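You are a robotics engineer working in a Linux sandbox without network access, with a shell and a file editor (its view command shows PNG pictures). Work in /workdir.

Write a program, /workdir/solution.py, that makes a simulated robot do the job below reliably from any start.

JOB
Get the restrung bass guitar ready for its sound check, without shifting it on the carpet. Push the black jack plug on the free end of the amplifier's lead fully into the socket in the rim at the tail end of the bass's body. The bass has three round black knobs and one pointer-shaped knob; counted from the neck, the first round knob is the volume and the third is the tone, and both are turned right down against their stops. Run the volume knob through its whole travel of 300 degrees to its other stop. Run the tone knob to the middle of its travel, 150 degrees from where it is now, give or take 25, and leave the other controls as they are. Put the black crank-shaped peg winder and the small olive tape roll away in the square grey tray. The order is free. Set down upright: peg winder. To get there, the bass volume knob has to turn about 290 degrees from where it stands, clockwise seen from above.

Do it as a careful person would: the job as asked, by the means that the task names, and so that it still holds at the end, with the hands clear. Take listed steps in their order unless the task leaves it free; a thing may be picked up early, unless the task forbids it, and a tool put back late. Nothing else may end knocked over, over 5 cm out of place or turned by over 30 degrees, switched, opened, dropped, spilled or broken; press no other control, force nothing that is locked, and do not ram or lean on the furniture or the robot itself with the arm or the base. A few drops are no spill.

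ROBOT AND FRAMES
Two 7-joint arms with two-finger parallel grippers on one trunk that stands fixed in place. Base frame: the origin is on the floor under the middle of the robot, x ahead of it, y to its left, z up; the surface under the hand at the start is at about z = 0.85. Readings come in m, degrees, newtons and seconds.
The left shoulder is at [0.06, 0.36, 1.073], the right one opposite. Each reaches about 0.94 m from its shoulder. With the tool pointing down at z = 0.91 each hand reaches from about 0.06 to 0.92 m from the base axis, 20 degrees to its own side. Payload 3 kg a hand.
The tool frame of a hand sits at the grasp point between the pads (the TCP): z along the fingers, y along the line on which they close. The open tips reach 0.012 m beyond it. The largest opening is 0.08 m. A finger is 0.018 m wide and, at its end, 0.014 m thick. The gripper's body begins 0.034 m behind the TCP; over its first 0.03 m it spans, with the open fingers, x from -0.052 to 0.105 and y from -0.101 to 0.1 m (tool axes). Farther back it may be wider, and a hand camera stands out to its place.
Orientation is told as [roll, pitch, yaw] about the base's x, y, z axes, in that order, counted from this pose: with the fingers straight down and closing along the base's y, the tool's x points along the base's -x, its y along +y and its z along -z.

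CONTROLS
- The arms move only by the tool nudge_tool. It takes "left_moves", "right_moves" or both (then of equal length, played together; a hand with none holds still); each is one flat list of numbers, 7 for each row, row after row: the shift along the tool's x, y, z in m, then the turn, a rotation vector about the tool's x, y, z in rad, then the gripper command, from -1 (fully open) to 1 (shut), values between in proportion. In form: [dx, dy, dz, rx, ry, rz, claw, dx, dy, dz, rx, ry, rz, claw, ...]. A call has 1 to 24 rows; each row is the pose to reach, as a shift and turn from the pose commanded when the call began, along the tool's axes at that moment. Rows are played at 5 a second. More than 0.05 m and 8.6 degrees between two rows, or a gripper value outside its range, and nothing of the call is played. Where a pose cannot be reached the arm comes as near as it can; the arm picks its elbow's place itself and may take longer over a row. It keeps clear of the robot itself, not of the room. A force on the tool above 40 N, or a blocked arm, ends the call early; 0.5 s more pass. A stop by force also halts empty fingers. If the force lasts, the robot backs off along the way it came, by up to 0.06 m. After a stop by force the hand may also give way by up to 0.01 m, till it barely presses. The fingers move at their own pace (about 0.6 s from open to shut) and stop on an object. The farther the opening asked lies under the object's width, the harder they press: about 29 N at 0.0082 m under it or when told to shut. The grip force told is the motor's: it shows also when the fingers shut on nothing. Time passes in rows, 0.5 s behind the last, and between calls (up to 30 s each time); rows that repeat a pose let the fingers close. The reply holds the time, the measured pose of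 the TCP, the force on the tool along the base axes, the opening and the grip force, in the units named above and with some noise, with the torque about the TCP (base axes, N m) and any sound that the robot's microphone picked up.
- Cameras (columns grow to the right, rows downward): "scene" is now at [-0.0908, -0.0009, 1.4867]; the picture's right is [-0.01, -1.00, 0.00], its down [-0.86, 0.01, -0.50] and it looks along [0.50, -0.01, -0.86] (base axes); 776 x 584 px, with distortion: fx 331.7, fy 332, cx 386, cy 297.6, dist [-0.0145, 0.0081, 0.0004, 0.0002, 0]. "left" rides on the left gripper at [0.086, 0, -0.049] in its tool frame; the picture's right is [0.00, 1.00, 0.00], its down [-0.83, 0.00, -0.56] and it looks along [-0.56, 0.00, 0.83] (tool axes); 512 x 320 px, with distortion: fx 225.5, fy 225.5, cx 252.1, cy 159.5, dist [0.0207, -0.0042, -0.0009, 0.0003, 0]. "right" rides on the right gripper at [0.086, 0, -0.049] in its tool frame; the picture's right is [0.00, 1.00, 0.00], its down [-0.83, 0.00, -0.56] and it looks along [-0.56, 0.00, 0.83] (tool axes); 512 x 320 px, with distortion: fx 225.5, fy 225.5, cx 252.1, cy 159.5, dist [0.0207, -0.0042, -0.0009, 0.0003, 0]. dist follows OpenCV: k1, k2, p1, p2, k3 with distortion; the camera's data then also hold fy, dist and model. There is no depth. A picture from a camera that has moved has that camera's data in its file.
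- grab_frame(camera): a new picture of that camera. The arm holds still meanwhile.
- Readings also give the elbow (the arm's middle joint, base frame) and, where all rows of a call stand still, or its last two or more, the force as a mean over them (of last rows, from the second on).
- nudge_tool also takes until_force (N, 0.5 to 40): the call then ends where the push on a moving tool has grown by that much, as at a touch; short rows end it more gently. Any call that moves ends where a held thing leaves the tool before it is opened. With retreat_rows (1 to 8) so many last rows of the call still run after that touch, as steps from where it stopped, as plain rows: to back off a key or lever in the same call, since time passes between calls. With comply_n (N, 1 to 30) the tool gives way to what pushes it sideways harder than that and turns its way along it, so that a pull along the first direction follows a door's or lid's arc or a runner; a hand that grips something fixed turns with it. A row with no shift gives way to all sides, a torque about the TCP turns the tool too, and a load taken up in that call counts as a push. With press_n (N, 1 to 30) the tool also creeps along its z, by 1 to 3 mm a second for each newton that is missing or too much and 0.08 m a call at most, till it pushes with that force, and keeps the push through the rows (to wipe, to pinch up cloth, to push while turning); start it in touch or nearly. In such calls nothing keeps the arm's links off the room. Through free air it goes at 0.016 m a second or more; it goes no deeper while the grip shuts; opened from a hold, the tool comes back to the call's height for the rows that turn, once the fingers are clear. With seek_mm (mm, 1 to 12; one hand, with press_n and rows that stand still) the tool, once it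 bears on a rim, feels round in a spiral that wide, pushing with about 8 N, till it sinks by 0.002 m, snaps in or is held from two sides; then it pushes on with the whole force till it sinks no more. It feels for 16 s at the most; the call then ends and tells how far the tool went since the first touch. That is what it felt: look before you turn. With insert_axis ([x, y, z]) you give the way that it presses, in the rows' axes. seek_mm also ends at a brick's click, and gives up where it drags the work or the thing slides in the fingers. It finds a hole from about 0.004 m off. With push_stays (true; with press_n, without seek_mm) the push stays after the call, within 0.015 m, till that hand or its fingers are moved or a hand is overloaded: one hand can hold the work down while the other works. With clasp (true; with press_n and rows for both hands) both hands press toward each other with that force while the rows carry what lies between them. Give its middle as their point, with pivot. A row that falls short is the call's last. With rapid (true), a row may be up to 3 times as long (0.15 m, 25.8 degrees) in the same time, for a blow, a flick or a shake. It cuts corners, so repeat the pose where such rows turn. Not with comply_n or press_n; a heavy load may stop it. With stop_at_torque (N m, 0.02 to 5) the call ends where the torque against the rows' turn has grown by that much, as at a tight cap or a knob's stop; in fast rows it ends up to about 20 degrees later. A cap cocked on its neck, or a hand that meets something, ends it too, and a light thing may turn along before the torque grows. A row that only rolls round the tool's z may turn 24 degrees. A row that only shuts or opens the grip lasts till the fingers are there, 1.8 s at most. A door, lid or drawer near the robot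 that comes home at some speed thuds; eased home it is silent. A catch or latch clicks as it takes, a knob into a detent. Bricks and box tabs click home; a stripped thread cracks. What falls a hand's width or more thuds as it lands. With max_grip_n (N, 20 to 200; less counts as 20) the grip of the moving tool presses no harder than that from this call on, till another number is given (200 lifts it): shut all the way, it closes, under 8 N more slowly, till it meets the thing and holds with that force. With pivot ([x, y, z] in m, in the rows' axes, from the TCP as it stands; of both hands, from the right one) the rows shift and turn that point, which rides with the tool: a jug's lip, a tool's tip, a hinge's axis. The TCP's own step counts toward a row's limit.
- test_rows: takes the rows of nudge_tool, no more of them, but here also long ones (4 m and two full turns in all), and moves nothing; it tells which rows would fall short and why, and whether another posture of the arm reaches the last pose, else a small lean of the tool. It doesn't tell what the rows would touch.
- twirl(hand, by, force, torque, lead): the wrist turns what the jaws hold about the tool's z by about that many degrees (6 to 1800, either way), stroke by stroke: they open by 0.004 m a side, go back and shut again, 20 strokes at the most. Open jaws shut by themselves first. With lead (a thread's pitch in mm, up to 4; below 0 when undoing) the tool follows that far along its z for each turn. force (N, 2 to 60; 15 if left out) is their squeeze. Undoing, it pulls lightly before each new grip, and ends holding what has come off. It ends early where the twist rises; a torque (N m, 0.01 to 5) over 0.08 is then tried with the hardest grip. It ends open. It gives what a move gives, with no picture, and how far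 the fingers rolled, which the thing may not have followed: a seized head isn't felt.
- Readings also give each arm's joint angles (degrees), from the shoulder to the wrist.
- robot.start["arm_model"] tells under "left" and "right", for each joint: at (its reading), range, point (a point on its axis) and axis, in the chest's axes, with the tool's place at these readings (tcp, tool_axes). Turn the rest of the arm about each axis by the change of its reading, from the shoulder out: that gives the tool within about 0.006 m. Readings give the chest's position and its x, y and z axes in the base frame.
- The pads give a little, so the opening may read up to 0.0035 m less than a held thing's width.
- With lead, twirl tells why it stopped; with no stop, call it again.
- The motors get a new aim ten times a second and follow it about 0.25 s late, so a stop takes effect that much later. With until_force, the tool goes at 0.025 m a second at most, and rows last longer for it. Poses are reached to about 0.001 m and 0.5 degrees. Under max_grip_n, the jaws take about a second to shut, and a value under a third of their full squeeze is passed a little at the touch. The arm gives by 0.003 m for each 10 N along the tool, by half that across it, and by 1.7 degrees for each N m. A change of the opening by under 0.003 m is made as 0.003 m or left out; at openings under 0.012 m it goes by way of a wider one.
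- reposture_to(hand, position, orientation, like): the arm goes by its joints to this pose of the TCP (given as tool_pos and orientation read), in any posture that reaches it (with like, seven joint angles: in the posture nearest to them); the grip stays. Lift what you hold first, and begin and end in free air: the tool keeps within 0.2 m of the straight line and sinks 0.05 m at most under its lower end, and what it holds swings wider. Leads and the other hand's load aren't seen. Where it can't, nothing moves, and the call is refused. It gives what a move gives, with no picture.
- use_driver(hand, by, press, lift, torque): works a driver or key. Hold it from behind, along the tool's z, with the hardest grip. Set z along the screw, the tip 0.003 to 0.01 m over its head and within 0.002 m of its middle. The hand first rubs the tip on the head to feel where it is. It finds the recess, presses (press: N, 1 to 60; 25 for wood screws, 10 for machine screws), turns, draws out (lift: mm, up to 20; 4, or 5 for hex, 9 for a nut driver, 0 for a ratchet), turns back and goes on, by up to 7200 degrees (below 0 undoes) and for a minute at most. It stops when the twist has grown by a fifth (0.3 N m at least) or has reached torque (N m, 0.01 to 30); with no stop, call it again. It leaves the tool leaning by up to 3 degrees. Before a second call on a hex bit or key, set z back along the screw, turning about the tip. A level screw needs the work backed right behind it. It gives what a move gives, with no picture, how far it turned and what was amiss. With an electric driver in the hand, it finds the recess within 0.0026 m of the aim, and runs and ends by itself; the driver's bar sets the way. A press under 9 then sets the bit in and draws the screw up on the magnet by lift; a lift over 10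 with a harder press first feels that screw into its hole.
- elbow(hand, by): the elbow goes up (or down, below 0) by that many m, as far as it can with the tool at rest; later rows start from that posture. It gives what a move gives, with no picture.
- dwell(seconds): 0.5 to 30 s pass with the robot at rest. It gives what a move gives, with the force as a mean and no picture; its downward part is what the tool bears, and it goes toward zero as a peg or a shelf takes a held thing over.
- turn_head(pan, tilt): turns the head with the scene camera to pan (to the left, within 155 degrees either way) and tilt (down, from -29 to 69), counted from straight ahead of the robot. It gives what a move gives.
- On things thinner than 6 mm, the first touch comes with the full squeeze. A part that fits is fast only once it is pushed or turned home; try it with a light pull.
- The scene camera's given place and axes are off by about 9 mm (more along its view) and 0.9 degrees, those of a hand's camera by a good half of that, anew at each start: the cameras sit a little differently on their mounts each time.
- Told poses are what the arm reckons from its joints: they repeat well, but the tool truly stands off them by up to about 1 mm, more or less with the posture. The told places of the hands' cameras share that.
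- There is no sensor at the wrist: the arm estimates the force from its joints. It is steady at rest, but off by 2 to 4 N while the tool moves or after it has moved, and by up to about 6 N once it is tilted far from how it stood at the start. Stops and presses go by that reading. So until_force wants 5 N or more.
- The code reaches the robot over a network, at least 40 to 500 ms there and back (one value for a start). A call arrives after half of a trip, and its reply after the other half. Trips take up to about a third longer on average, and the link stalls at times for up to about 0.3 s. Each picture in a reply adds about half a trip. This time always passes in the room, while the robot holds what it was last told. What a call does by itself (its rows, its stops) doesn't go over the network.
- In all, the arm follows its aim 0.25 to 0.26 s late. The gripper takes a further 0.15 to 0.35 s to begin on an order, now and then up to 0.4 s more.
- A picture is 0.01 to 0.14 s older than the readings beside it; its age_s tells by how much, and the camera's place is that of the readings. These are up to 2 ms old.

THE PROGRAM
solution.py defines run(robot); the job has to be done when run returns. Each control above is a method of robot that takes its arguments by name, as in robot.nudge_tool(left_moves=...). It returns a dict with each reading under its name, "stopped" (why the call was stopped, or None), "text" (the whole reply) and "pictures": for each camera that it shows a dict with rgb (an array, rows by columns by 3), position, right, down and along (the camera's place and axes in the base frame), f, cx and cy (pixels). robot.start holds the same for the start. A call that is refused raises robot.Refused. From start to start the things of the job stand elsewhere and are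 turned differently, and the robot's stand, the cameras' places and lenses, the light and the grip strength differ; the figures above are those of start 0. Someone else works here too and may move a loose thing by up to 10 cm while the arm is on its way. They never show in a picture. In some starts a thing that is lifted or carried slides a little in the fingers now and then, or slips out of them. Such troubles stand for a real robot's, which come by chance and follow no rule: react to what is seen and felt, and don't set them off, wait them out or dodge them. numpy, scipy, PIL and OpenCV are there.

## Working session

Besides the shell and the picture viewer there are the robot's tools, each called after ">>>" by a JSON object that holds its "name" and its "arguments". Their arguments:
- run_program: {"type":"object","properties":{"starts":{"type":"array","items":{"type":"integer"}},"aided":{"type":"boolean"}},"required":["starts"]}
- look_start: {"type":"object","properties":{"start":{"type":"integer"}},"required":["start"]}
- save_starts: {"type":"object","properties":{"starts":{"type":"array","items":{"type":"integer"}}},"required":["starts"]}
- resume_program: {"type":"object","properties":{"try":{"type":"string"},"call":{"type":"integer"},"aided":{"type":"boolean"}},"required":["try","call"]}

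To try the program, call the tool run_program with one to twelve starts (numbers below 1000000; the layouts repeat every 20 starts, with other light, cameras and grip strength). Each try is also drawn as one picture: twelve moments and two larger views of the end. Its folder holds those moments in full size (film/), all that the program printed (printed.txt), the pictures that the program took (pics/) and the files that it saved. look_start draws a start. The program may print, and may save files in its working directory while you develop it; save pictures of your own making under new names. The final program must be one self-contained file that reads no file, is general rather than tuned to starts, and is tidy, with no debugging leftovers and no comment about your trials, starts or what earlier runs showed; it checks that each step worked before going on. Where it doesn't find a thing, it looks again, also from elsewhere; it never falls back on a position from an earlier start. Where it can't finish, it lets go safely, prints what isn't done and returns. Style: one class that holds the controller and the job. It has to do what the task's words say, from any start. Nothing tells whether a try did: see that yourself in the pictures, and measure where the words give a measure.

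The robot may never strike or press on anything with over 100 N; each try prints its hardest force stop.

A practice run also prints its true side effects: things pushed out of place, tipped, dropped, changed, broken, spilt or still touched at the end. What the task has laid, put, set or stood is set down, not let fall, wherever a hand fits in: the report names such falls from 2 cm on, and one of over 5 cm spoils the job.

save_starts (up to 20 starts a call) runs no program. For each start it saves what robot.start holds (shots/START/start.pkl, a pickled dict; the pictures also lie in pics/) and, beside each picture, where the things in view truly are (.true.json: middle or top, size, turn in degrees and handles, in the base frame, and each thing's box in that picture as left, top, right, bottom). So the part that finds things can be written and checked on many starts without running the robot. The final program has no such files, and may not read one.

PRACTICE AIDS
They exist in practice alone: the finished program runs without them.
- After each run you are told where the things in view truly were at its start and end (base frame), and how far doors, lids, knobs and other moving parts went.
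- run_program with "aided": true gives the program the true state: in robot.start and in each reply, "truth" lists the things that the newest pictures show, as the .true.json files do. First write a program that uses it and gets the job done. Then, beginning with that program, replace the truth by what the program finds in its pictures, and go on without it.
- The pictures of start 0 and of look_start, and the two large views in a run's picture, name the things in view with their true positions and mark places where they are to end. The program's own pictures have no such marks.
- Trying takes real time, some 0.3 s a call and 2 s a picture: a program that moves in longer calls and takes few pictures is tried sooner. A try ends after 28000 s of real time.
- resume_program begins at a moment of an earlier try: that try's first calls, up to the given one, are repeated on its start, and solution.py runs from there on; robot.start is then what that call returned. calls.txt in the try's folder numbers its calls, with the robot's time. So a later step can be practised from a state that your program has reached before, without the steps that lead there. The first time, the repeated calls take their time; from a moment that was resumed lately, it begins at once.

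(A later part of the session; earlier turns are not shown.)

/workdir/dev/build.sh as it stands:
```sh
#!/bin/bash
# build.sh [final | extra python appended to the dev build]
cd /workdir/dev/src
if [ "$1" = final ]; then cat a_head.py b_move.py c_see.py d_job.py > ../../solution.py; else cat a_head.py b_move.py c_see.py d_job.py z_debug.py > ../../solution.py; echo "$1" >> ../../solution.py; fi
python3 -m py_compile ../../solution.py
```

```bash
cd /workdir/dev; awk '/def spots/,/def tidy/' src/d_job.py; ls ../runs/015_start50/pics | tail -50 | head -30; cat ../runs/015_start50/printed.txt | tail -20
```

```text
    def spots(self, name, offset, attitude, pitch, coarse=False):
        """Poses that set a thing down in the tray, given how it sits in the tool frame, the best first."""
        tray, model = self.things["tray"], TAPE if name == "tape" else WINDER
        other = self.things.get("winder" if name == "tape" else "tape")
        shared = other is not None and self.room_in_tray(other.place[None]) > 0
        points = np.vstack([part[::len(part) // 12 + 1] for part in model.parts]) @ attitude.T + offset
        grid = np.linspace(-0.03, 0.03, 5 if coarse else 11)
        bases = block(grid, grid, (TRAY_FLOOR,)) @ tray.axes.T + tray.place
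        poses = [(base - axes @ offset, axes) for yaw in tray.yaw + np.arange(0, 360, 30 if coarse else 15)
                 for axes in [facing(yaw, pitch)] for base in bases]
        outlines = np.array([points @ axes.T + place for place, axes in poses])
        room = self.room_in_tray(outlines)
        if shared:
            apart = outlines[:, :, None, :2] - (np.vstack(other.model.parts)[::3] @ other.axes.T + other.place)[:, :2]
            room = np.minimum(room, np.linalg.norm(apart, axis=3).min((1, 2)) - 0.004)
        fitting = np.flatnonzero(room > min(0.006, room.max() - 0.002))
        poses, room = [poses[k] for k in fitting], room[fitting]
        opening = (TAPE_WIDTH if name == "tape" else HANDLE_WIDTH) + 0.008
        costs = self.hazard(poses, opening, self.obstacles([name]), 0.014) + 10 * ramp(room, 0.016, 0) ** 2
        now = self.lean_and_yaw(*self.pose())[1]
        for k, (place, axes) in enumerate([] if coarse else poses):
            costs[k] += abs(self.lean_and_yaw(place, axes)[1] - now) / 120
            if not shared:
                costs[k] -= 100 * np.linalg.norm((place + axes @ offset - tray.place)[:2])
        return [SimpleNamespace(cost=costs[k], pose=poses[k]) for k in costs.argsort()[:8]]

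    def lower(self, pose):
        """Move to a pose gently; true unless something in the way keeps the tool well short of it."""
        for _ in range(2):
            self.go(pose, step=0.005, until_force=8)
            if not self.state["stopped"] or np.linalg.norm(self.pose()[0] - pose[0]) < 0.002:
                break
        return np.linalg.norm(self.pose()[0] - pose[0]) < 0.0055

    def take(self, name, plan):
        """Follow a plan to a thing, looking on the way, and shut the fingers on it; true if it is held."""
        hover, above, grasp = plan.path
        planned = self.things[name].place
        if not self.still_there(name, self.look_from(*hover)):
            return False
        self.opening["right"] = plan.opening
        self.go((above[0] + self.things[name].place - planned, above[1]), step=0.02)
        seen = self.things[name]
        new = self.fit(seen.model, [self.snap()], (*seen.place, seen.yaw))
        if new.quality > GOOD_FIT - 0.2 and np.linalg.norm(new.place - seen.place) < 0.005:
            if self.lower((grasp[0] + seen.place - planned, grasp[1])):
                self.grip(0, max_grip_n=20 if name == "tape" else 200)
                if self.gripping(name):
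                    self.held = name
                    return True
                self.grip(plan.opening)
        self.go((above[0] + seen.place - planned, above[1]), (hover[0], hover[1]), step=0.02)
        return False

    def let_go(self):
        """Open the fingers a little and draw them back."""
        self.grip(min(self.state["right_finger_gap"] + 0.009, OPEN))
        self.held = None
        place, axes = self.pose()
        self.go((place + axes @ [0, 0, -0.035], axes), step=0.012)

    def stow(self, name, plan):
        """One try at carrying a standing thing to the tray and setting it down there."""
        if not self.take(name, plan):
            return
        thing, (place, axes) = self.things[name], self.pose()
        upright = facing(plan.yaw, plan.pitch)
        offset = (thing.place - place) @ upright * [1, 0, 1]
        attitude = upright.T @ thing.axes
        self.rise(place[2] - thing.place[2] + BENCH + CARRY, step=0.012)
        for _ in range(3):
            if not self.gripping(name):
                break
            spots = self.spots(name, offset, attitude, plan.pitch)
            place, axes = next((spot for spot in spots if self.in_reach(spot.pose)), spots[0]).pose
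            planned = self.things["tray"].place
            if not self.travel(place + (CARRY - TRAY_FLOOR) * UP, axes) or not self.gripping(name):
                continue
            view = self.snap()
            self.hide(view, (np.vstack(thing.model.parts) @ attitude.T * 1.15 + offset) @ axes.T + self.pose()[0])
            there = self.still_there("tray", view)
            if there is None:
                break
            if there:
                self.go((place + self.things["tray"].place - planned + 0.014 * UP, axes), step=0.008)
                self.go((place + self.things["tray"].place - planned - 0.001 * UP, axes), step=0.003, until_force=7)
                break
        self.put_down(offset, attitude)

    def put_down(self, offset, attitude):
        """Let go of the load on whatever is under it, and note where it should now be."""
        name, (place, axes) = self.held, self.pose()
        base = place + axes @ offset
        if self.gripping(name) and base[2] > BENCH + TRAY_FLOOR + 0.012:
            self.go((place + (BENCH - base[2]) * UP, axes), step=0.003, until_force=7)
        self.let_go()
        height = BENCH + TRAY_FLOOR * (self.room_in_tray(base[None]) > 0)
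        self.things[name] = self.posed(SHAPES[name][0], (*base[:2], height, heading((axes @ attitude)[:, 0])))

    def stand_up(self, free_places):
        """Take the fallen winder by its handle, tip the hand through a right angle and stand it on a free place.

        Where the wrist cannot take it the way round that this needs, it is laid down turned for the next try.
        """
        winder, obstacles, reach = self.things["winder"], self.obstacles(["winder"]), 0.0092
        plans = []
        for turn, pitch in ((0, -15), (180, 0)):
            axes = facing(winder.yaw + turn, pitch)
            path = self.approach((winder.place + HANDLE_WIDTH / 2 * UP - reach * axes[:, 2], axes), 0, 0.024)
            cost = self.hazard(path, 0.027, obstacles, 0.01).max() + turn / 30
            plans.append(SimpleNamespace(cost=cost, path=path, opening=0.027, turn=turn))
        plan = min(plans, key=lambda plan: plan.cost)
        if not self.take("winder", plan):
            return
        self.rise(BENCH + CARRY + 0.012, step=0.012)
        ways = []
        for base, yaw in product([winder.place, *free_places], range(-90, 181, 15)):
            base = np.array([*base[:2], BENCH])
            flat = facing(heading(base - SHOULDER["right"]) + yaw, -15 * (not plan.turn))
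            axes, height = (flat, HANDLE_WIDTH / 2) if plan.turn else (flat @ turned([0, 90, 0]), HANDLE_GRIP)
            end = base + height * UP - reach * axes[:, 2]
            stops = [(base + (CARRY + 0.012) * UP, flat), (end + 0.015 * UP, axes), (end - 0.002 * UP, axes)]
            cost = (self.hazard(self.route(stops, 0.04), 0.027, obstacles).max() + 5 * (plan.turn and -60 < yaw < 135)
                    + 20 * ramp(np.linalg.norm(obstacles[:, :2] - base[:2], axis=1).min(), 0.075, 0.03)
                    + 20 * (self.room_in_tray(base[None]) > 0) + abs(yaw - 90) / 200)
            ways.append((cost, stops))
        ways = [stops for _, stops in sorted(ways, key=lambda way: way[0])[:12]]
        above, near, end = next((stops for stops in ways if self.in_reach(*stops)), ways[0])
        if self.travel(*above) and self.gripping("winder") and self.go(near, step=0.015):
            self.go(end, step=0.003, until_force=7)
        self.put_down(np.array([0, 0, reach]) - (end[0][2] - BENCH) * self.pose()[1][2], np.eye(3))

    def tidy(self):
133_right.json
133_right.png
135_right.json
135_right.png
137_right.json
137_right.png
139_right.json
139_right.png
142_right.json
142_right.png
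144_right.json
144_right.png
146_right.json
146_right.png
148_right.json
148_right.png
151_right.json
151_right.png
153_right.json
153_right.png
155_right.json
155_right.png
157_right.json
157_right.png
160_right.json
160_right.png
162_right.json
162_right.png
164_right.json
164_right.png
Not done: putting the winder and the tape away: the winder and the tape are not both in the tray
```

View /workdir/runs/015_start50/film.png

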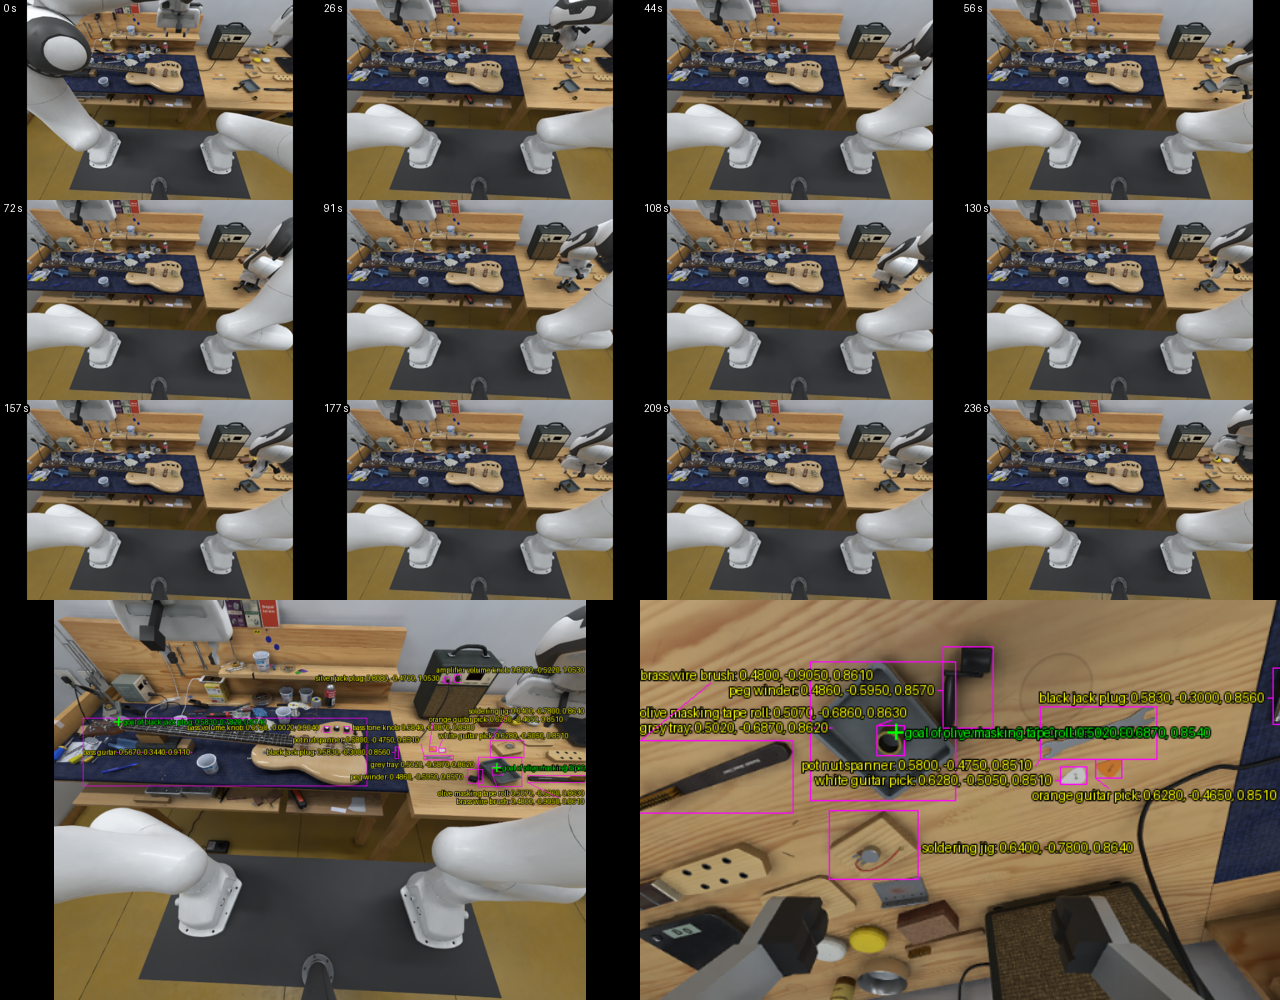

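```bash
cd /workdir/dev; ./build.sh
```

```text
(no output)
```

>>> {"name": "run_program", "arguments": {"starts": [78,79,67,61,72,74,71,55], "aided": true}}

```text
start 78: the program ran to its end; ended at 243 s after 133 calls; force stops 0; side effects: none; picture: runs/016_start78/film.png
truly, at the start (base frame, m): black jack plug middle [0.583, -0.4, 0.856], turned -90.0 degrees; bass guitar middle [0.567, 0.244, 0.911], turned 38.0 degrees; bass volume knob middle [0.675, -0.102, 0.904], turned to 0.0 degrees (shut 0.0, open 300.0); bass tone knob middle [0.684, -0.187, 0.898], turned to 0.0 degrees (shut 0.0, open 300.0); peg winder middle [0.618, -0.671, 0.887], turned -109.0 degrees; grey tray top [0.464, -0.646, 0.854], turned -6.0 degrees; olive masking tape roll middle [0.767, -0.668, 0.859], turned 128.0 degrees; grey tray middle [0.464, -0.646, 0.862], turned -6.0 degrees; pot nut spanner middle [0.58, -0.575, 0.851], turned -88.0 degrees; pickup selector switch middle [0.508, 0.132, 0.927], turned to 0.0 degrees (shut -22.0, open 22.0); instrument lead middle [0.654, -0.419, 0.886]; orange guitar pick middle [0.628, -0.565, 0.851], turned -122.0 degrees; white guitar pick middle [0.628, -0.605, 0.851], turned -86.0 degrees; silver jack plug middle [0.808, -0.576, 1.053], turned -90.0 degrees; amplifier volume knob middle [0.82, -0.622, 1.053], turned to 0.0 degrees (shut 0.0, open 300.0)
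truly, at the end (base frame, m): black jack plug middle [0.73, -0.257, 0.868], turned 38.0 degrees; bass guitar middle [0.567, 0.244, 0.911], turned 38.0 degrees; bass volume knob middle [0.675, -0.101, 0.904], turned to 299.3 degrees (shut 0.0, open 300.0); bass tone knob middle [0.684, -0.187, 0.898], turned to 149.9 degrees (shut 0.0, open 300.0); peg winder middle [0.486, -0.649, 0.891], turned -110.0 degrees; grey tray top [0.464, -0.646, 0.854], turned -6.0 degrees; olive masking tape roll middle [0.446, -0.642, 0.863], turned 107.0 degrees; filter pointer knob middle [0.668, -0.225, 0.894], turned to 135.0 degrees (shut 0.0, open 150.0); bass boost knob middle [0.684, -0.144, 0.901], turned to 20.0 degrees (shut 0.0, open 300.0); contact cleaner spray button middle [0.929, -0.114, 0.974], slid to -0.0 (shut 0.0, open 0.003); instrument lead middle [0.717, -0.406, 0.887]; contact cleaner can middle [0.929, -0.114, 0.907], turned -70.0 degrees; silver jack plug middle [0.808, -0.576, 1.053], turned -90.0 degrees; purple guitar pick middle [0.943, 0.007, 1.007], turned -90.0 degrees; copper desoldering braid middle [0.843, -0.029, 0.853]; black guitar pick middle [0.949, 0.025, 1.006], turned 110.0 degrees
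truly, parts that move: bass volume knob turns from 0 (shut) to 300 (open) degrees: 0 at the start, 0 to 299.3 on the way, 299.3 at the end; bass tone knob turns from 0 (shut) to 300 (open) degrees: 0 at the start, 0 to 149.9 on the way, 149.9 at the end; pickup selector switch turns from -22 (shut) to 22 (open) degrees: 0 at the start, 0 to 0 on the way, 0 at the end; amplifier volume knob turns from 0 (shut) to 300 (open) degrees: 0 at the start, 0 to 0 on the way, 0 at the end; amplifier power switch turns from -22 (shut) to 22 (open) degrees: -22 at the start, -22 to -22 on the way, -22 at the end; filter pointer knob turns from 0 (shut) to 150 (open) degrees: 135 at the start, 135 to 135 on the way, 135 at the end; bass boost knob turns from 0 (shut) to 300 (open) degrees: 20 at the start, 20 to 20 on the way, 20 at the end; contact cleaner spray button slides from 0 (shut) to 3 (open) mm: -0 at the start, -0 to -0 on the way, -0 at the end

start 79: the program ran to its end; ended at 254 s after 133 calls; force stops 0; side effects: none; picture: runs/016_start79/film.png
truly, at the start (base frame, m): black jack plug middle [0.633, -0.35, 0.856], turned -90.0 degrees; bass guitar middle [0.616, 0.294, 0.911], turned 38.0 degrees; bass volume knob middle [0.725, -0.051, 0.904], turned to 0.0 degrees (shut 0.0, open 300.0); bass tone knob middle [0.734, -0.137, 0.898], turned to 0.0 degrees (shut 0.0, open 300.0); peg winder middle [0.573, -0.687, 0.887], turned 166.0 degrees; grey tray top [0.405, -0.536, 0.854], turned -32.0 degrees; olive masking tape roll middle [0.584, -0.726, 0.859], turned -93.0 degrees; pickup selector switch middle [0.558, 0.182, 0.927], turned to 0.0 degrees (shut -22.0, open 22.0); grey tray middle [0.405, -0.536, 0.862], turned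 -32.0 degrees
truly, at the end (base frame, m): black jack plug middle [0.779, -0.207, 0.868], turned 38.0 degrees; bass guitar middle [0.616, 0.294, 0.911], turned 38.0 degrees; bass volume knob middle [0.724, -0.051, 0.904], turned to 299.2 degrees (shut 0.0, open 300.0); bass tone knob middle [0.734, -0.137, 0.898], turned to 152.1 degrees (shut 0.0, open 300.0); peg winder middle [0.41, -0.51, 0.891], turned 148.0 degrees; grey tray top [0.405, -0.536, 0.854], turned -32.0 degrees; olive masking tape roll middle [0.391, -0.545, 0.863], turned -115.0 degrees; filter pointer knob middle [0.717, -0.175, 0.894], turned to 135.0 degrees (shut 0.0, open 150.0); bass boost knob middle [0.734, -0.094, 0.901], turned to 20.0 degrees (shut 0.0, open 300.0); contact cleaner spray button middle [0.979, -0.064, 0.974], slid to -0.0 (shut 0.0, open 0.003); instrument lead middle [0.766, -0.358, 0.887]; contact cleaner can middle [0.979, -0.064, 0.907], turned -70.0 degrees; silver jack plug middle [0.858, -0.526, 1.053], turned -90.0 degrees; purple guitar pick middle [0.993, 0.058, 1.007], turned -90.0 degrees; copper desoldering braid middle [0.893, 0.021, 0.853]; green guitar pick middle [0.98, 0.084, 1.006], turned -70.0 degrees
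truly, parts that move: bass volume knob turns from 0 (shut) to 300 (open) degrees: 0 at the start, 0 to 299.2 on the way, 299.2 at the end; bass tone knob turns from 0 (shut) to 300 (open) degrees: 0 at the start, 0 to 152.1 on the way, 152.1 at the end; pickup selector switch turns from -22 (shut) to 22 (open) degrees: 0 at the start, 0 to 0 on the way, 0 at the end; amplifier power switch turns from -22 (shut) to 22 (open) degrees: -22 at the start, -22 to -22 on the way, -22 at the end; amplifier volume knob turns from 0 (shut) to 300 (open) degrees: 0 at the start, 0 to 0 on the way, 0 at the end; filter pointer knob turns from 0 (shut) to 150 (open) degrees: 135 at the start, 135 to 135 on the way, 135 at the end; bass boost knob turns from 0 (shut) to 300 (open) degrees: 20 at the start, 20 to 20 on the way, 20 at the end; contact cleaner spray button slides from 0 (shut) to 3 (open) mm: -0 at the start, -0 to -0 on the way, -0 at the end

start 67: the program ran to its end; ended at 273 s after 152 calls; force stops 0; side effects: none; picture: runs/016_start67/film.png
truly, at the start (base frame, m): black jack plug middle [0.633, -0.4, 0.856], turned -90.0 degrees; bass guitar middle [0.616, 0.244, 0.911], turned 38.0 degrees; bass volume knob middle [0.725, -0.101, 0.904], turned to 0.0 degrees (shut 0.0, open 300.0); bass tone knob middle [0.734, -0.187, 0.898], turned to 0.0 degrees (shut 0.0, open 300.0); peg winder middle [0.527, -0.46, 0.887], turned -123.0 degrees; grey tray top [0.5, -0.775, 0.854], turned -170.0 degrees; olive masking tape roll middle [0.786, -0.748, 0.859], turned 141.0 degrees; pickup selector switch middle [0.558, 0.132, 0.927], turned to 0.0 degrees (shut -22.0, open 22.0)
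truly, at the end (base frame, m): black jack plug middle [0.779, -0.257, 0.868], turned 38.0 degrees; bass guitar middle [0.617, 0.244, 0.911], turned 38.0 degrees; bass volume knob middle [0.724, -0.102, 0.904], turned to 299.0 degrees (shut 0.0, open 300.0); bass tone knob middle [0.733, -0.187, 0.898], turned to 151.3 degrees (shut 0.0, open 300.0); peg winder middle [0.48, -0.791, 0.891], turned -111.0 degrees; olive masking tape roll middle [0.524, -0.767, 0.863], turned 139.0 degrees; filter pointer knob middle [0.717, -0.226, 0.894], turned to 135.0 degrees (shut 0.0, open 150.0); bass boost knob middle [0.734, -0.144, 0.901], turned to 20.0 degrees (shut 0.0, open 300.0); instrument lead middle [0.767, -0.405, 0.887]; contact cleaner can middle [0.979, -0.114, 0.907], turned -70.0 degrees; silver jack plug middle [0.858, -0.576, 1.053], turned -90.0 degrees; purple guitar pick middle [0.993, 0.008, 1.007], turned -90.0 degrees; copper desoldering braid middle [0.893, -0.029, 0.853]; green guitar pick middle [0.98, 0.034, 1.006], turned -70.0 degrees; black guitar pick middle [0.999, 0.026, 1.006], turned 110.0 degrees; desoldering wick spool middle [0.974, -0.046, 0.867], turned 40.0 degrees
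truly, parts that move: bass volume knob turns from 0 (shut) to 300 (open) degrees: 0 at the start, 0 to 299 on the way, 299 at the end; bass tone knob turns from 0 (shut) to 300 (open) degrees: 0 at the start, 0 to 151.3 on the way, 151.3 at the end; pickup selector switch turns from -22 (shut) to 22 (open) degrees: 0 at the start, 0 to 0 on the way, 0 at the end; amplifier volume knob turns from 0 (shut) to 300 (open) degrees: 0 at the start, 0 to 0 on the way, 0 at the end; filter pointer knob turns from 0 (shut) to 150 (open) degrees: 135 at the start, 135 to 135 on the way, 135 at the end; bass boost knob turns from 0 (shut) to 300 (open) degrees: 20 at the start, 20 to 20 on the way, 20 at the end; preamp switch turns from -22 (shut) to 22 (open) degrees: 22 at the start, 22 to 22 on the way, 22 at the end

start 61: the program ran to its end; ended at 252 s after 133 calls; force stops 0; side effects: none; picture: runs/016_start61/film.png
truly, at the start (base frame, m): black jack plug middle [0.583, -0.35, 0.856], turned -90.0 degrees; bass guitar middle [0.566, 0.294, 0.911], turned 38.0 degrees; bass volume knob middle [0.675, -0.051, 0.904], turned to 0.0 degrees (shut 0.0, open 300.0); bass tone knob middle [0.684, -0.137, 0.898], turned to 0.0 degrees (shut 0.0, open 300.0); peg winder middle [0.512, -0.539, 0.887], turned 160.0 degrees; grey tray top [0.361, -0.426, 0.854], turned -16.0 degrees; olive masking tape roll middle [0.609, -0.44, 0.859], turned 68.0 degrees; pickup selector switch middle [0.508, 0.182, 0.927], turned to 0.0 degrees (shut -22.0, open 22.0); bass boost knob middle [0.684, -0.094, 0.901], turned to 20.0 degrees (shut 0.0, open 300.0); silver jack plug middle [0.808, -0.526, 1.053], turned -90.0 degrees; filter pointer knob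 middle [0.668, -0.175, 0.894], turned to 135.0 degrees (shut 0.0, open 150.0); grey tray middle [0.361, -0.426, 0.862], turned -16.0 degrees; pot nut spanner middle [0.58, -0.525, 0.851], turned -88.0 degrees; amplifier volume knob middle [0.82, -0.572, 1.053], turned to 0.0 degrees (shut 0.0, open 300.0); instrument lead middle [0.654, -0.369, 0.886]; orange guitar pick middle [0.628, -0.515, 0.851], turned -121.0 degrees
truly, at the end (base frame, m): black jack plug middle [0.729, -0.207, 0.868], turned 38.0 degrees; bass guitar middle [0.566, 0.294, 0.911], turned 38.0 degrees; bass volume knob middle [0.674, -0.051, 0.904], turned to 300.0 degrees (shut 0.0, open 300.0); bass tone knob middle [0.684, -0.137, 0.898], turned to 150.8 degrees (shut 0.0, open 300.0); peg winder middle [0.385, -0.442, 0.891], turned 74.0 degrees; grey tray top [0.361, -0.426, 0.854], turned -16.0 degrees; olive masking tape roll middle [0.364, -0.406, 0.863], turned 112.0 degrees; filter pointer knob middle [0.667, -0.175, 0.894], turned to 135.0 degrees (shut 0.0, open 150.0); bass boost knob middle [0.684, -0.094, 0.901], turned to 20.0 degrees (shut 0.0, open 300.0); instrument lead middle [0.716, -0.359, 0.887]; contact cleaner can middle [0.929, -0.064, 0.907], turned -70.0 degrees; silver jack plug middle [0.808, -0.526, 1.053], turned -90.0 degrees; purple guitar pick middle [0.943, 0.058, 1.007], turned -90.0 degrees; copper desoldering braid middle [0.843, 0.021, 0.853]; green guitar pick middle [0.93, 0.084, 1.006], turned -70.0 degrees; black guitar pick middle [0.949, 0.076, 1.006], turned 110.0 degrees
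truly, parts that move: bass volume knob turns from 0 (shut) to 300 (open) degrees: 0 at the start, 0 to 300 on the way, 300 at the end; bass tone knob turns from 0 (shut) to 300 (open) degrees: 0 at the start, 0 to 150.8 on the way, 150.8 at the end; pickup selector switch turns from -22 (shut) to 22 (open) degrees: 0 at the start, 0 to 0 on the way, 0 at the end; bass boost knob turns from 0 (shut) to 300 (open) degrees: 20 at the start, 20 to 20 on the way, 20 at the end; filter pointer knob turns from 0 (shut) to 150 (open) degrees: 135 at the start, 135 to 135 on the way, 135 at the end; amplifier volume knob turns from 0 (shut) to 300 (open) degrees: 0 at the start, 0 to 0 on the way, 0 at the end; preamp switch turns from -22 (shut) to 22 (open) degrees: 22 at the start, 22 to 22 on the way, 22 at the end

start 72: the program ran to its end; ended at 244 s after 142 calls; force stops 0; side effects: none; picture: runs/016_start72/film.png
truly, at the start (base frame, m): black jack plug middle [0.583, -0.3, 0.856], turned -90.0 degrees; bass guitar middle [0.566, 0.344, 0.911], turned 38.0 degrees; bass volume knob middle [0.675, -0.001, 0.904], turned to 0.0 degrees (shut 0.0, open 300.0); bass tone knob middle [0.684, -0.087, 0.898], turned to 0.0 degrees (shut 0.0, open 300.0); peg winder middle [0.443, -0.644, 0.887], turned 81.0 degrees; grey tray top [0.356, -0.457, 0.854], turned 69.0 degrees; olive masking tape roll middle [0.341, -0.716, 0.859], turned 162.0 degrees; bass boost knob middle [0.684, -0.044, 0.901], turned to 20.0 degrees (shut 0.0, open 300.0); filter pointer knob middle [0.668, -0.125, 0.894], turned to 135.0 degrees (shut 0.0, open 150.0); pickup selector switch middle [0.508, 0.232, 0.927], turned to 0.0 degrees (shut -22.0, open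 22.0); grey tray middle [0.356, -0.457, 0.862], turned 69.0 degrees; silver jack plug middle [0.808, -0.476, 1.053], turned -90.0 degrees; pot nut spanner middle [0.58, -0.475, 0.851], turned -88.0 degrees; instrument lead middle [0.654, -0.319, 0.886]; amplifier volume knob middle [0.82, -0.522, 1.053], turned to 0.0 degrees (shut 0.0, open 300.0); orange guitar pick middle [0.628, -0.465, 0.851], turned -121.0 degrees
truly, at the end (base frame, m): black jack plug middle [0.73, -0.157, 0.868], turned 38.0 degrees; bass guitar middle [0.566, 0.345, 0.911], turned 38.0 degrees; bass volume knob middle [0.674, -0.001, 0.904], turned to 300.0 degrees (shut 0.0, open 300.0); bass tone knob middle [0.684, -0.087, 0.898], turned to 151.3 degrees (shut 0.0, open 300.0); peg winder middle [0.343, -0.441, 0.891], turned 70.0 degrees; grey tray top [0.356, -0.457, 0.854], turned 69.0 degrees; olive masking tape roll middle [0.375, -0.463, 0.863], turned 141.0 degrees; filter pointer knob middle [0.668, -0.125, 0.894], turned to 135.0 degrees (shut 0.0, open 150.0); bass boost knob middle [0.684, -0.044, 0.901], turned to 20.0 degrees (shut 0.0, open 300.0); instrument lead middle [0.718, -0.306, 0.887]; contact cleaner can middle [0.929, -0.014, 0.907], turned -70.0 degrees; silver jack plug middle [0.808, -0.476, 1.053], turned -90.0 degrees; purple guitar pick middle [0.943, 0.108, 1.007], turned -90.0 degrees; copper desoldering braid middle [0.843, 0.071, 0.853]; black guitar pick middle [0.949, 0.126, 1.006], turned 110.0 degrees; green guitar pick middle [0.93, 0.134, 1.006], turned -70.0 degrees
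truly, parts that move: bass volume knob turns from 0 (shut) to 300 (open) degrees: 0 at the start, 0 to 300 on the way, 300 at the end; bass tone knob turns from 0 (shut) to 300 (open) degrees: 0 at the start, 0 to 151.3 on the way, 151.3 at the end; bass boost knob turns from 0 (shut) to 300 (open) degrees: 20 at the start, 20 to 20 on the way, 20 at the end; filter pointer knob turns from 0 (shut) to 150 (open) degrees: 135 at the start, 135 to 135 on the way, 135 at the end; pickup selector switch turns from -22 (shut) to 22 (open) degrees: 0 at the start, 0 to 0 on the way, 0 at the end; amplifier volume knob turns from 0 (shut) to 300 (open) degrees: 0 at the start, 0 to 0 on the way, 0 at the end; amplifier power switch turns from -22 (shut) to 22 (open) degrees: -22 at the start, -22 to -22 on the way, -22 at the end; preamp switch turns from -22 (shut) to 22 (open) degrees: 22 at the start, 22 to 22 on the way, 22 at the end

start 74: the program ran to its end; ended at 297 s after 162 calls; force stops 0; side effects: none; picture: runs/016_start74/film.png
truly, at the start (base frame, m): black jack plug middle [0.533, -0.45, 0.856], turned -90.0 degrees; bass guitar middle [0.516, 0.194, 0.911], turned 38.0 degrees; bass volume knob middle [0.625, -0.151, 0.904], turned to 0.0 degrees (shut 0.0, open 300.0); bass tone knob middle [0.634, -0.237, 0.898], turned to 0.0 degrees (shut 0.0, open 300.0); peg winder middle [0.492, -0.665, 0.887], turned -176.0 degrees; grey tray top [0.412, -0.557, 0.854], turned -123.0 degrees; olive masking tape roll middle [0.415, -0.738, 0.859], turned 132.0 degrees; pickup selector switch middle [0.458, 0.082, 0.927], turned to 0.0 degrees (shut -22.0, open 22.0); grey tray middle [0.412, -0.557, 0.862], turned -123.0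 degrees; instrument lead middle [0.604, -0.469, 0.886]; filter pointer knob middle [0.618, -0.275, 0.894], turned to 135.0 degrees (shut 0.0, open 150.0)
truly, at the end (base frame, m): black jack plug middle [0.68, -0.307, 0.868], turned 38.0 degrees; bass guitar middle [0.515, 0.194, 0.911], turned 38.0 degrees; bass volume knob middle [0.624, -0.151, 0.904], turned to 299.8 degrees (shut 0.0, open 300.0); bass tone knob middle [0.634, -0.237, 0.898], turned to 152.5 degrees (shut 0.0, open 300.0); peg winder middle [0.399, -0.571, 0.891], turned 162.0 degrees; grey tray top [0.412, -0.557, 0.854], turned -123.0 degrees; olive masking tape roll middle [0.416, -0.542, 0.863], turned -163.0 degrees; filter pointer knob middle [0.617, -0.275, 0.894], turned to 135.0 degrees (shut 0.0, open 150.0); bass boost knob middle [0.634, -0.194, 0.901], turned to 20.0 degrees (shut 0.0, open 300.0); instrument lead middle [0.668, -0.455, 0.887]; contact cleaner can middle [0.879, -0.164, 0.907], turned -70.0 degrees; silver jack plug middle [0.758, -0.626, 1.053], turned -90.0 degrees; purple guitar pick middle [0.893, -0.042, 1.007], turned -90.0 degrees; copper desoldering braid middle [0.793, -0.079, 0.853]; green guitar pick middle [0.88, -0.016, 1.006], turned -70.0 degrees; black guitar pick middle [0.899, -0.024, 1.006], turned 110.0 degrees
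truly, parts that move: bass volume knob turns from 0 (shut) to 300 (open) degrees: 0 at the start, 0 to 299.8 on the way, 299.8 at the end; bass tone knob turns from 0 (shut) to 300 (open) degrees: 0 at the start, 0 to 162.5 on the way, 152.5 at the end; pickup selector switch turns from -22 (shut) to 22 (open) degrees: 0 at the start, 0 to 0 on the way, 0 at the end; filter pointer knob turns from 0 (shut) to 150 (open) degrees: 135 at the start, 135 to 135 on the way, 135 at the end; amplifier power switch turns from -22 (shut) to 22 (open) degrees: -22 at the start, -22 to -22 on the way, -22 at the end; amplifier volume knob turns from 0 (shut) to 300 (open) degrees: 0 at the start, 0 to 0 on the way, 0 at the end; bass boost knob turns from 0 (shut) to 300 (open) degrees: 20 at the start, 20 to 20 on the way, 20 at the end; preamp switch turns from -22 (shut) to 22 (open) degrees: 22 at the start, 22 to 22 on the way, 22 at the end

start 71: the program ran to its end; ended at 236 s after 137 calls; force stops 0; side effects: none; picture: runs/016_start71/film.png
truly, at the start (base frame, m): black jack plug middle [0.583, -0.4, 0.856], turned -90.0 degrees; bass guitar middle [0.567, 0.244, 0.911], turned 38.0 degrees; bass volume knob middle [0.675, -0.102, 0.904], turned to 0.0 degrees (shut 0.0, open 300.0); bass tone knob middle [0.684, -0.187, 0.898], turned to 0.0 degrees (shut 0.0, open 300.0); peg winder middle [0.374, -0.674, 0.887], turned -13.0 degrees; grey tray top [0.416, -0.532, 0.854], turned 92.0 degrees; olive masking tape roll middle [0.445, -0.743, 0.859], turned 46.0 degrees; pickup selector switch middle [0.508, 0.132, 0.927], turned to 0.0 degrees (shut -22.0, open 22.0); grey tray middle [0.416, -0.532, 0.862], turned 92.0 degrees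; bass boost knob middle [0.684, -0.145, 0.901], turned to 20.0 degrees (shut 0.0, open 300.0)
truly, at the end (base frame, m): black jack plug middle [0.729, -0.257, 0.868], turned 38.0 degrees; bass guitar middle [0.567, 0.244, 0.911], turned 38.0 degrees; bass volume knob middle [0.674, -0.102, 0.904], turned to 299.1 degrees (shut 0.0, open 300.0); bass tone knob middle [0.684, -0.188, 0.898], turned to 151.2 degrees (shut 0.0, open 300.0); peg winder middle [0.439, -0.541, 0.891], turned -86.0 degrees; grey tray top [0.416, -0.532, 0.854], turned 92.0 degrees; olive masking tape roll middle [0.403, -0.533, 0.863], turned 48.0 degrees; filter pointer knob middle [0.667, -0.226, 0.894], turned to 135.0 degrees (shut 0.0, open 150.0); bass boost knob middle [0.684, -0.145, 0.901], turned to 20.0 degrees (shut 0.0, open 300.0); contact cleaner spray button middle [0.929, -0.114, 0.974], slid to -0.0 (shut 0.0, open 0.003); instrument lead middle [0.718, -0.405, 0.887]; contact cleaner can middle [0.929, -0.114, 0.907], turned -70.0 degrees; silver jack plug middle [0.808, -0.576, 1.053], turned -90.0 degrees; purple guitar pick middle [0.943, 0.007, 1.007], turned -90.0 degrees; copper desoldering braid middle [0.843, -0.029, 0.853]; green guitar pick middle [0.93, 0.034, 1.006], turned -70.0 degrees
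truly, parts that move: bass volume knob turns from 0 (shut) to 300 (open) degrees: 0 at the start, 0 to 299.1 on the way, 299.1 at the end; bass tone knob turns from 0 (shut) to 300 (open) degrees: 0 at the start, 0 to 151.2 on the way, 151.2 at the end; pickup selector switch turns from -22 (shut) to 22 (open) degrees: 0 at the start, 0 to 0 on the way, 0 at the end; bass boost knob turns from 0 (shut) to 300 (open) degrees: 20 at the start, 20 to 20 on the way, 20 at the end; amplifier volume knob turns from 0 (shut) to 300 (open) degrees: 0 at the start, 0 to 0 on the way, 0 at the end; amplifier power switch turns from -22 (shut) to 22 (open) degrees: -22 at the start, -22 to -22 on the way, -22 at the end; filter pointer knob turns from 0 (shut) to 150 (open) degrees: 135 at the start, 135 to 135 on the way, 135 at the end; contact cleaner spray button slides from 0 (shut) to 3 (open) mm: -0 at the start, -0 to -0 on the way, -0 at the end

start 55: the program ran to its end; ended at 308 s after 150 calls; force stops 0; side effects: none; picture: runs/016_start55/film.png
truly, at the start (base frame, m): black jack plug middle [0.533, -0.35, 0.856], turned -90.0 degrees; bass guitar middle [0.517, 0.294, 0.911], turned 38.0 degrees; bass volume knob middle [0.625, -0.052, 0.904], turned to 0.0 degrees (shut 0.0, open 300.0); bass tone knob middle [0.634, -0.137, 0.898], turned to 0.0 degrees (shut 0.0, open 300.0); peg winder middle [0.607, -0.551, 0.887], turned -91.0 degrees; grey tray top [0.434, -0.553, 0.854], turned -99.0 degrees; olive masking tape roll middle [0.336, -0.791, 0.859], turned 136.0 degrees; grey tray middle [0.434, -0.553, 0.862], turned -99.0 degrees; pot nut spanner middle [0.53, -0.525, 0.851], turned -88.0 degrees; white guitar pick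 middle [0.578, -0.555, 0.851], turned -86.0 degrees; orange guitar pick middle [0.578, -0.515, 0.851], turned -122.0 degrees; silver jack plug middle [0.758, -0.526, 1.053], turned -90.0 degrees; pickup selector switch middle [0.458, 0.182, 0.927], turned to 0.0 degrees (shut -22.0, open 22.0); bass boost knob middle [0.634, -0.094, 0.901], turned to 20.0 degrees (shut 0.0, open 300.0); amplifier volume knob middle [0.77, -0.572, 1.053], turned to 0.0 degrees (shut 0.0, open 300.0); instrument lead middle [0.604, -0.369, 0.886]
truly, at the end (base frame, m): black jack plug middle [0.68, -0.207, 0.868], turned 38.0 degrees; bass guitar middle [0.516, 0.294, 0.911], turned 38.0 degrees; bass volume knob middle [0.624, -0.051, 0.904], turned to 299.1 degrees (shut 0.0, open 300.0); bass tone knob middle [0.634, -0.137, 0.898], turned to 151.6 degrees (shut 0.0, open 300.0); peg winder middle [0.417, -0.559, 0.891], turned -101.0 degrees; grey tray top [0.434, -0.553, 0.854], turned -99.0 degrees; olive masking tape roll middle [0.453, -0.555, 0.863], turned 142.0 degrees; filter pointer knob middle [0.617, -0.175, 0.894], turned to 135.0 degrees (shut 0.0, open 150.0); bass boost knob middle [0.634, -0.094, 0.901], turned to 20.0 degrees (shut 0.0, open 300.0); instrument lead middle [0.668, -0.355, 0.887]; contact cleaner can middle [0.879, -0.064, 0.907], turned -70.0 degrees; purple guitar pick middle [0.893, 0.057, 1.007], turned -90.0 degrees; silver jack plug middle [0.758, -0.526, 1.053], turned -90.0 degrees; copper desoldering braid middle [0.793, 0.021, 0.853]; green guitar pick middle [0.88, 0.084, 1.006], turned -70.0 degrees; black guitar pick middle [0.899, 0.075, 1.006], turned 110.0 degrees
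truly, parts that move: bass volume knob turns from 0 (shut) to 300 (open) degrees: 0 at the start, 0 to 299.1 on the way, 299.1 at the end; bass tone knob turns from 0 (shut) to 300 (open) degrees: 0 at the start, 0 to 176.1 on the way, 151.6 at the end; pickup selector switch turns from -22 (shut) to 22 (open) degrees: 0 at the start, 0 to 0 on the way, 0 at the end; bass boost knob turns from 0 (shut) to 300 (open) degrees: 20 at the start, 20 to 20 on the way, 20 at the end; amplifier volume knob turns from 0 (shut) to 300 (open) degrees: 0 at the start, 0 to 0 on the way, 0 at the end; amplifier power switch turns from -22 (shut) to 22 (open) degrees: -22 at the start, -22 to -22 on the way, -22 at the end; filter pointer knob turns from 0 (shut) to 150 (open) degrees: 135 at the start, 135 to 135 on the way, 135 at the end; preamp switch turns from -22 (shut) to 22 (open) degrees: 22 at the start, 22 to 22 on the way, 22 at the end
```

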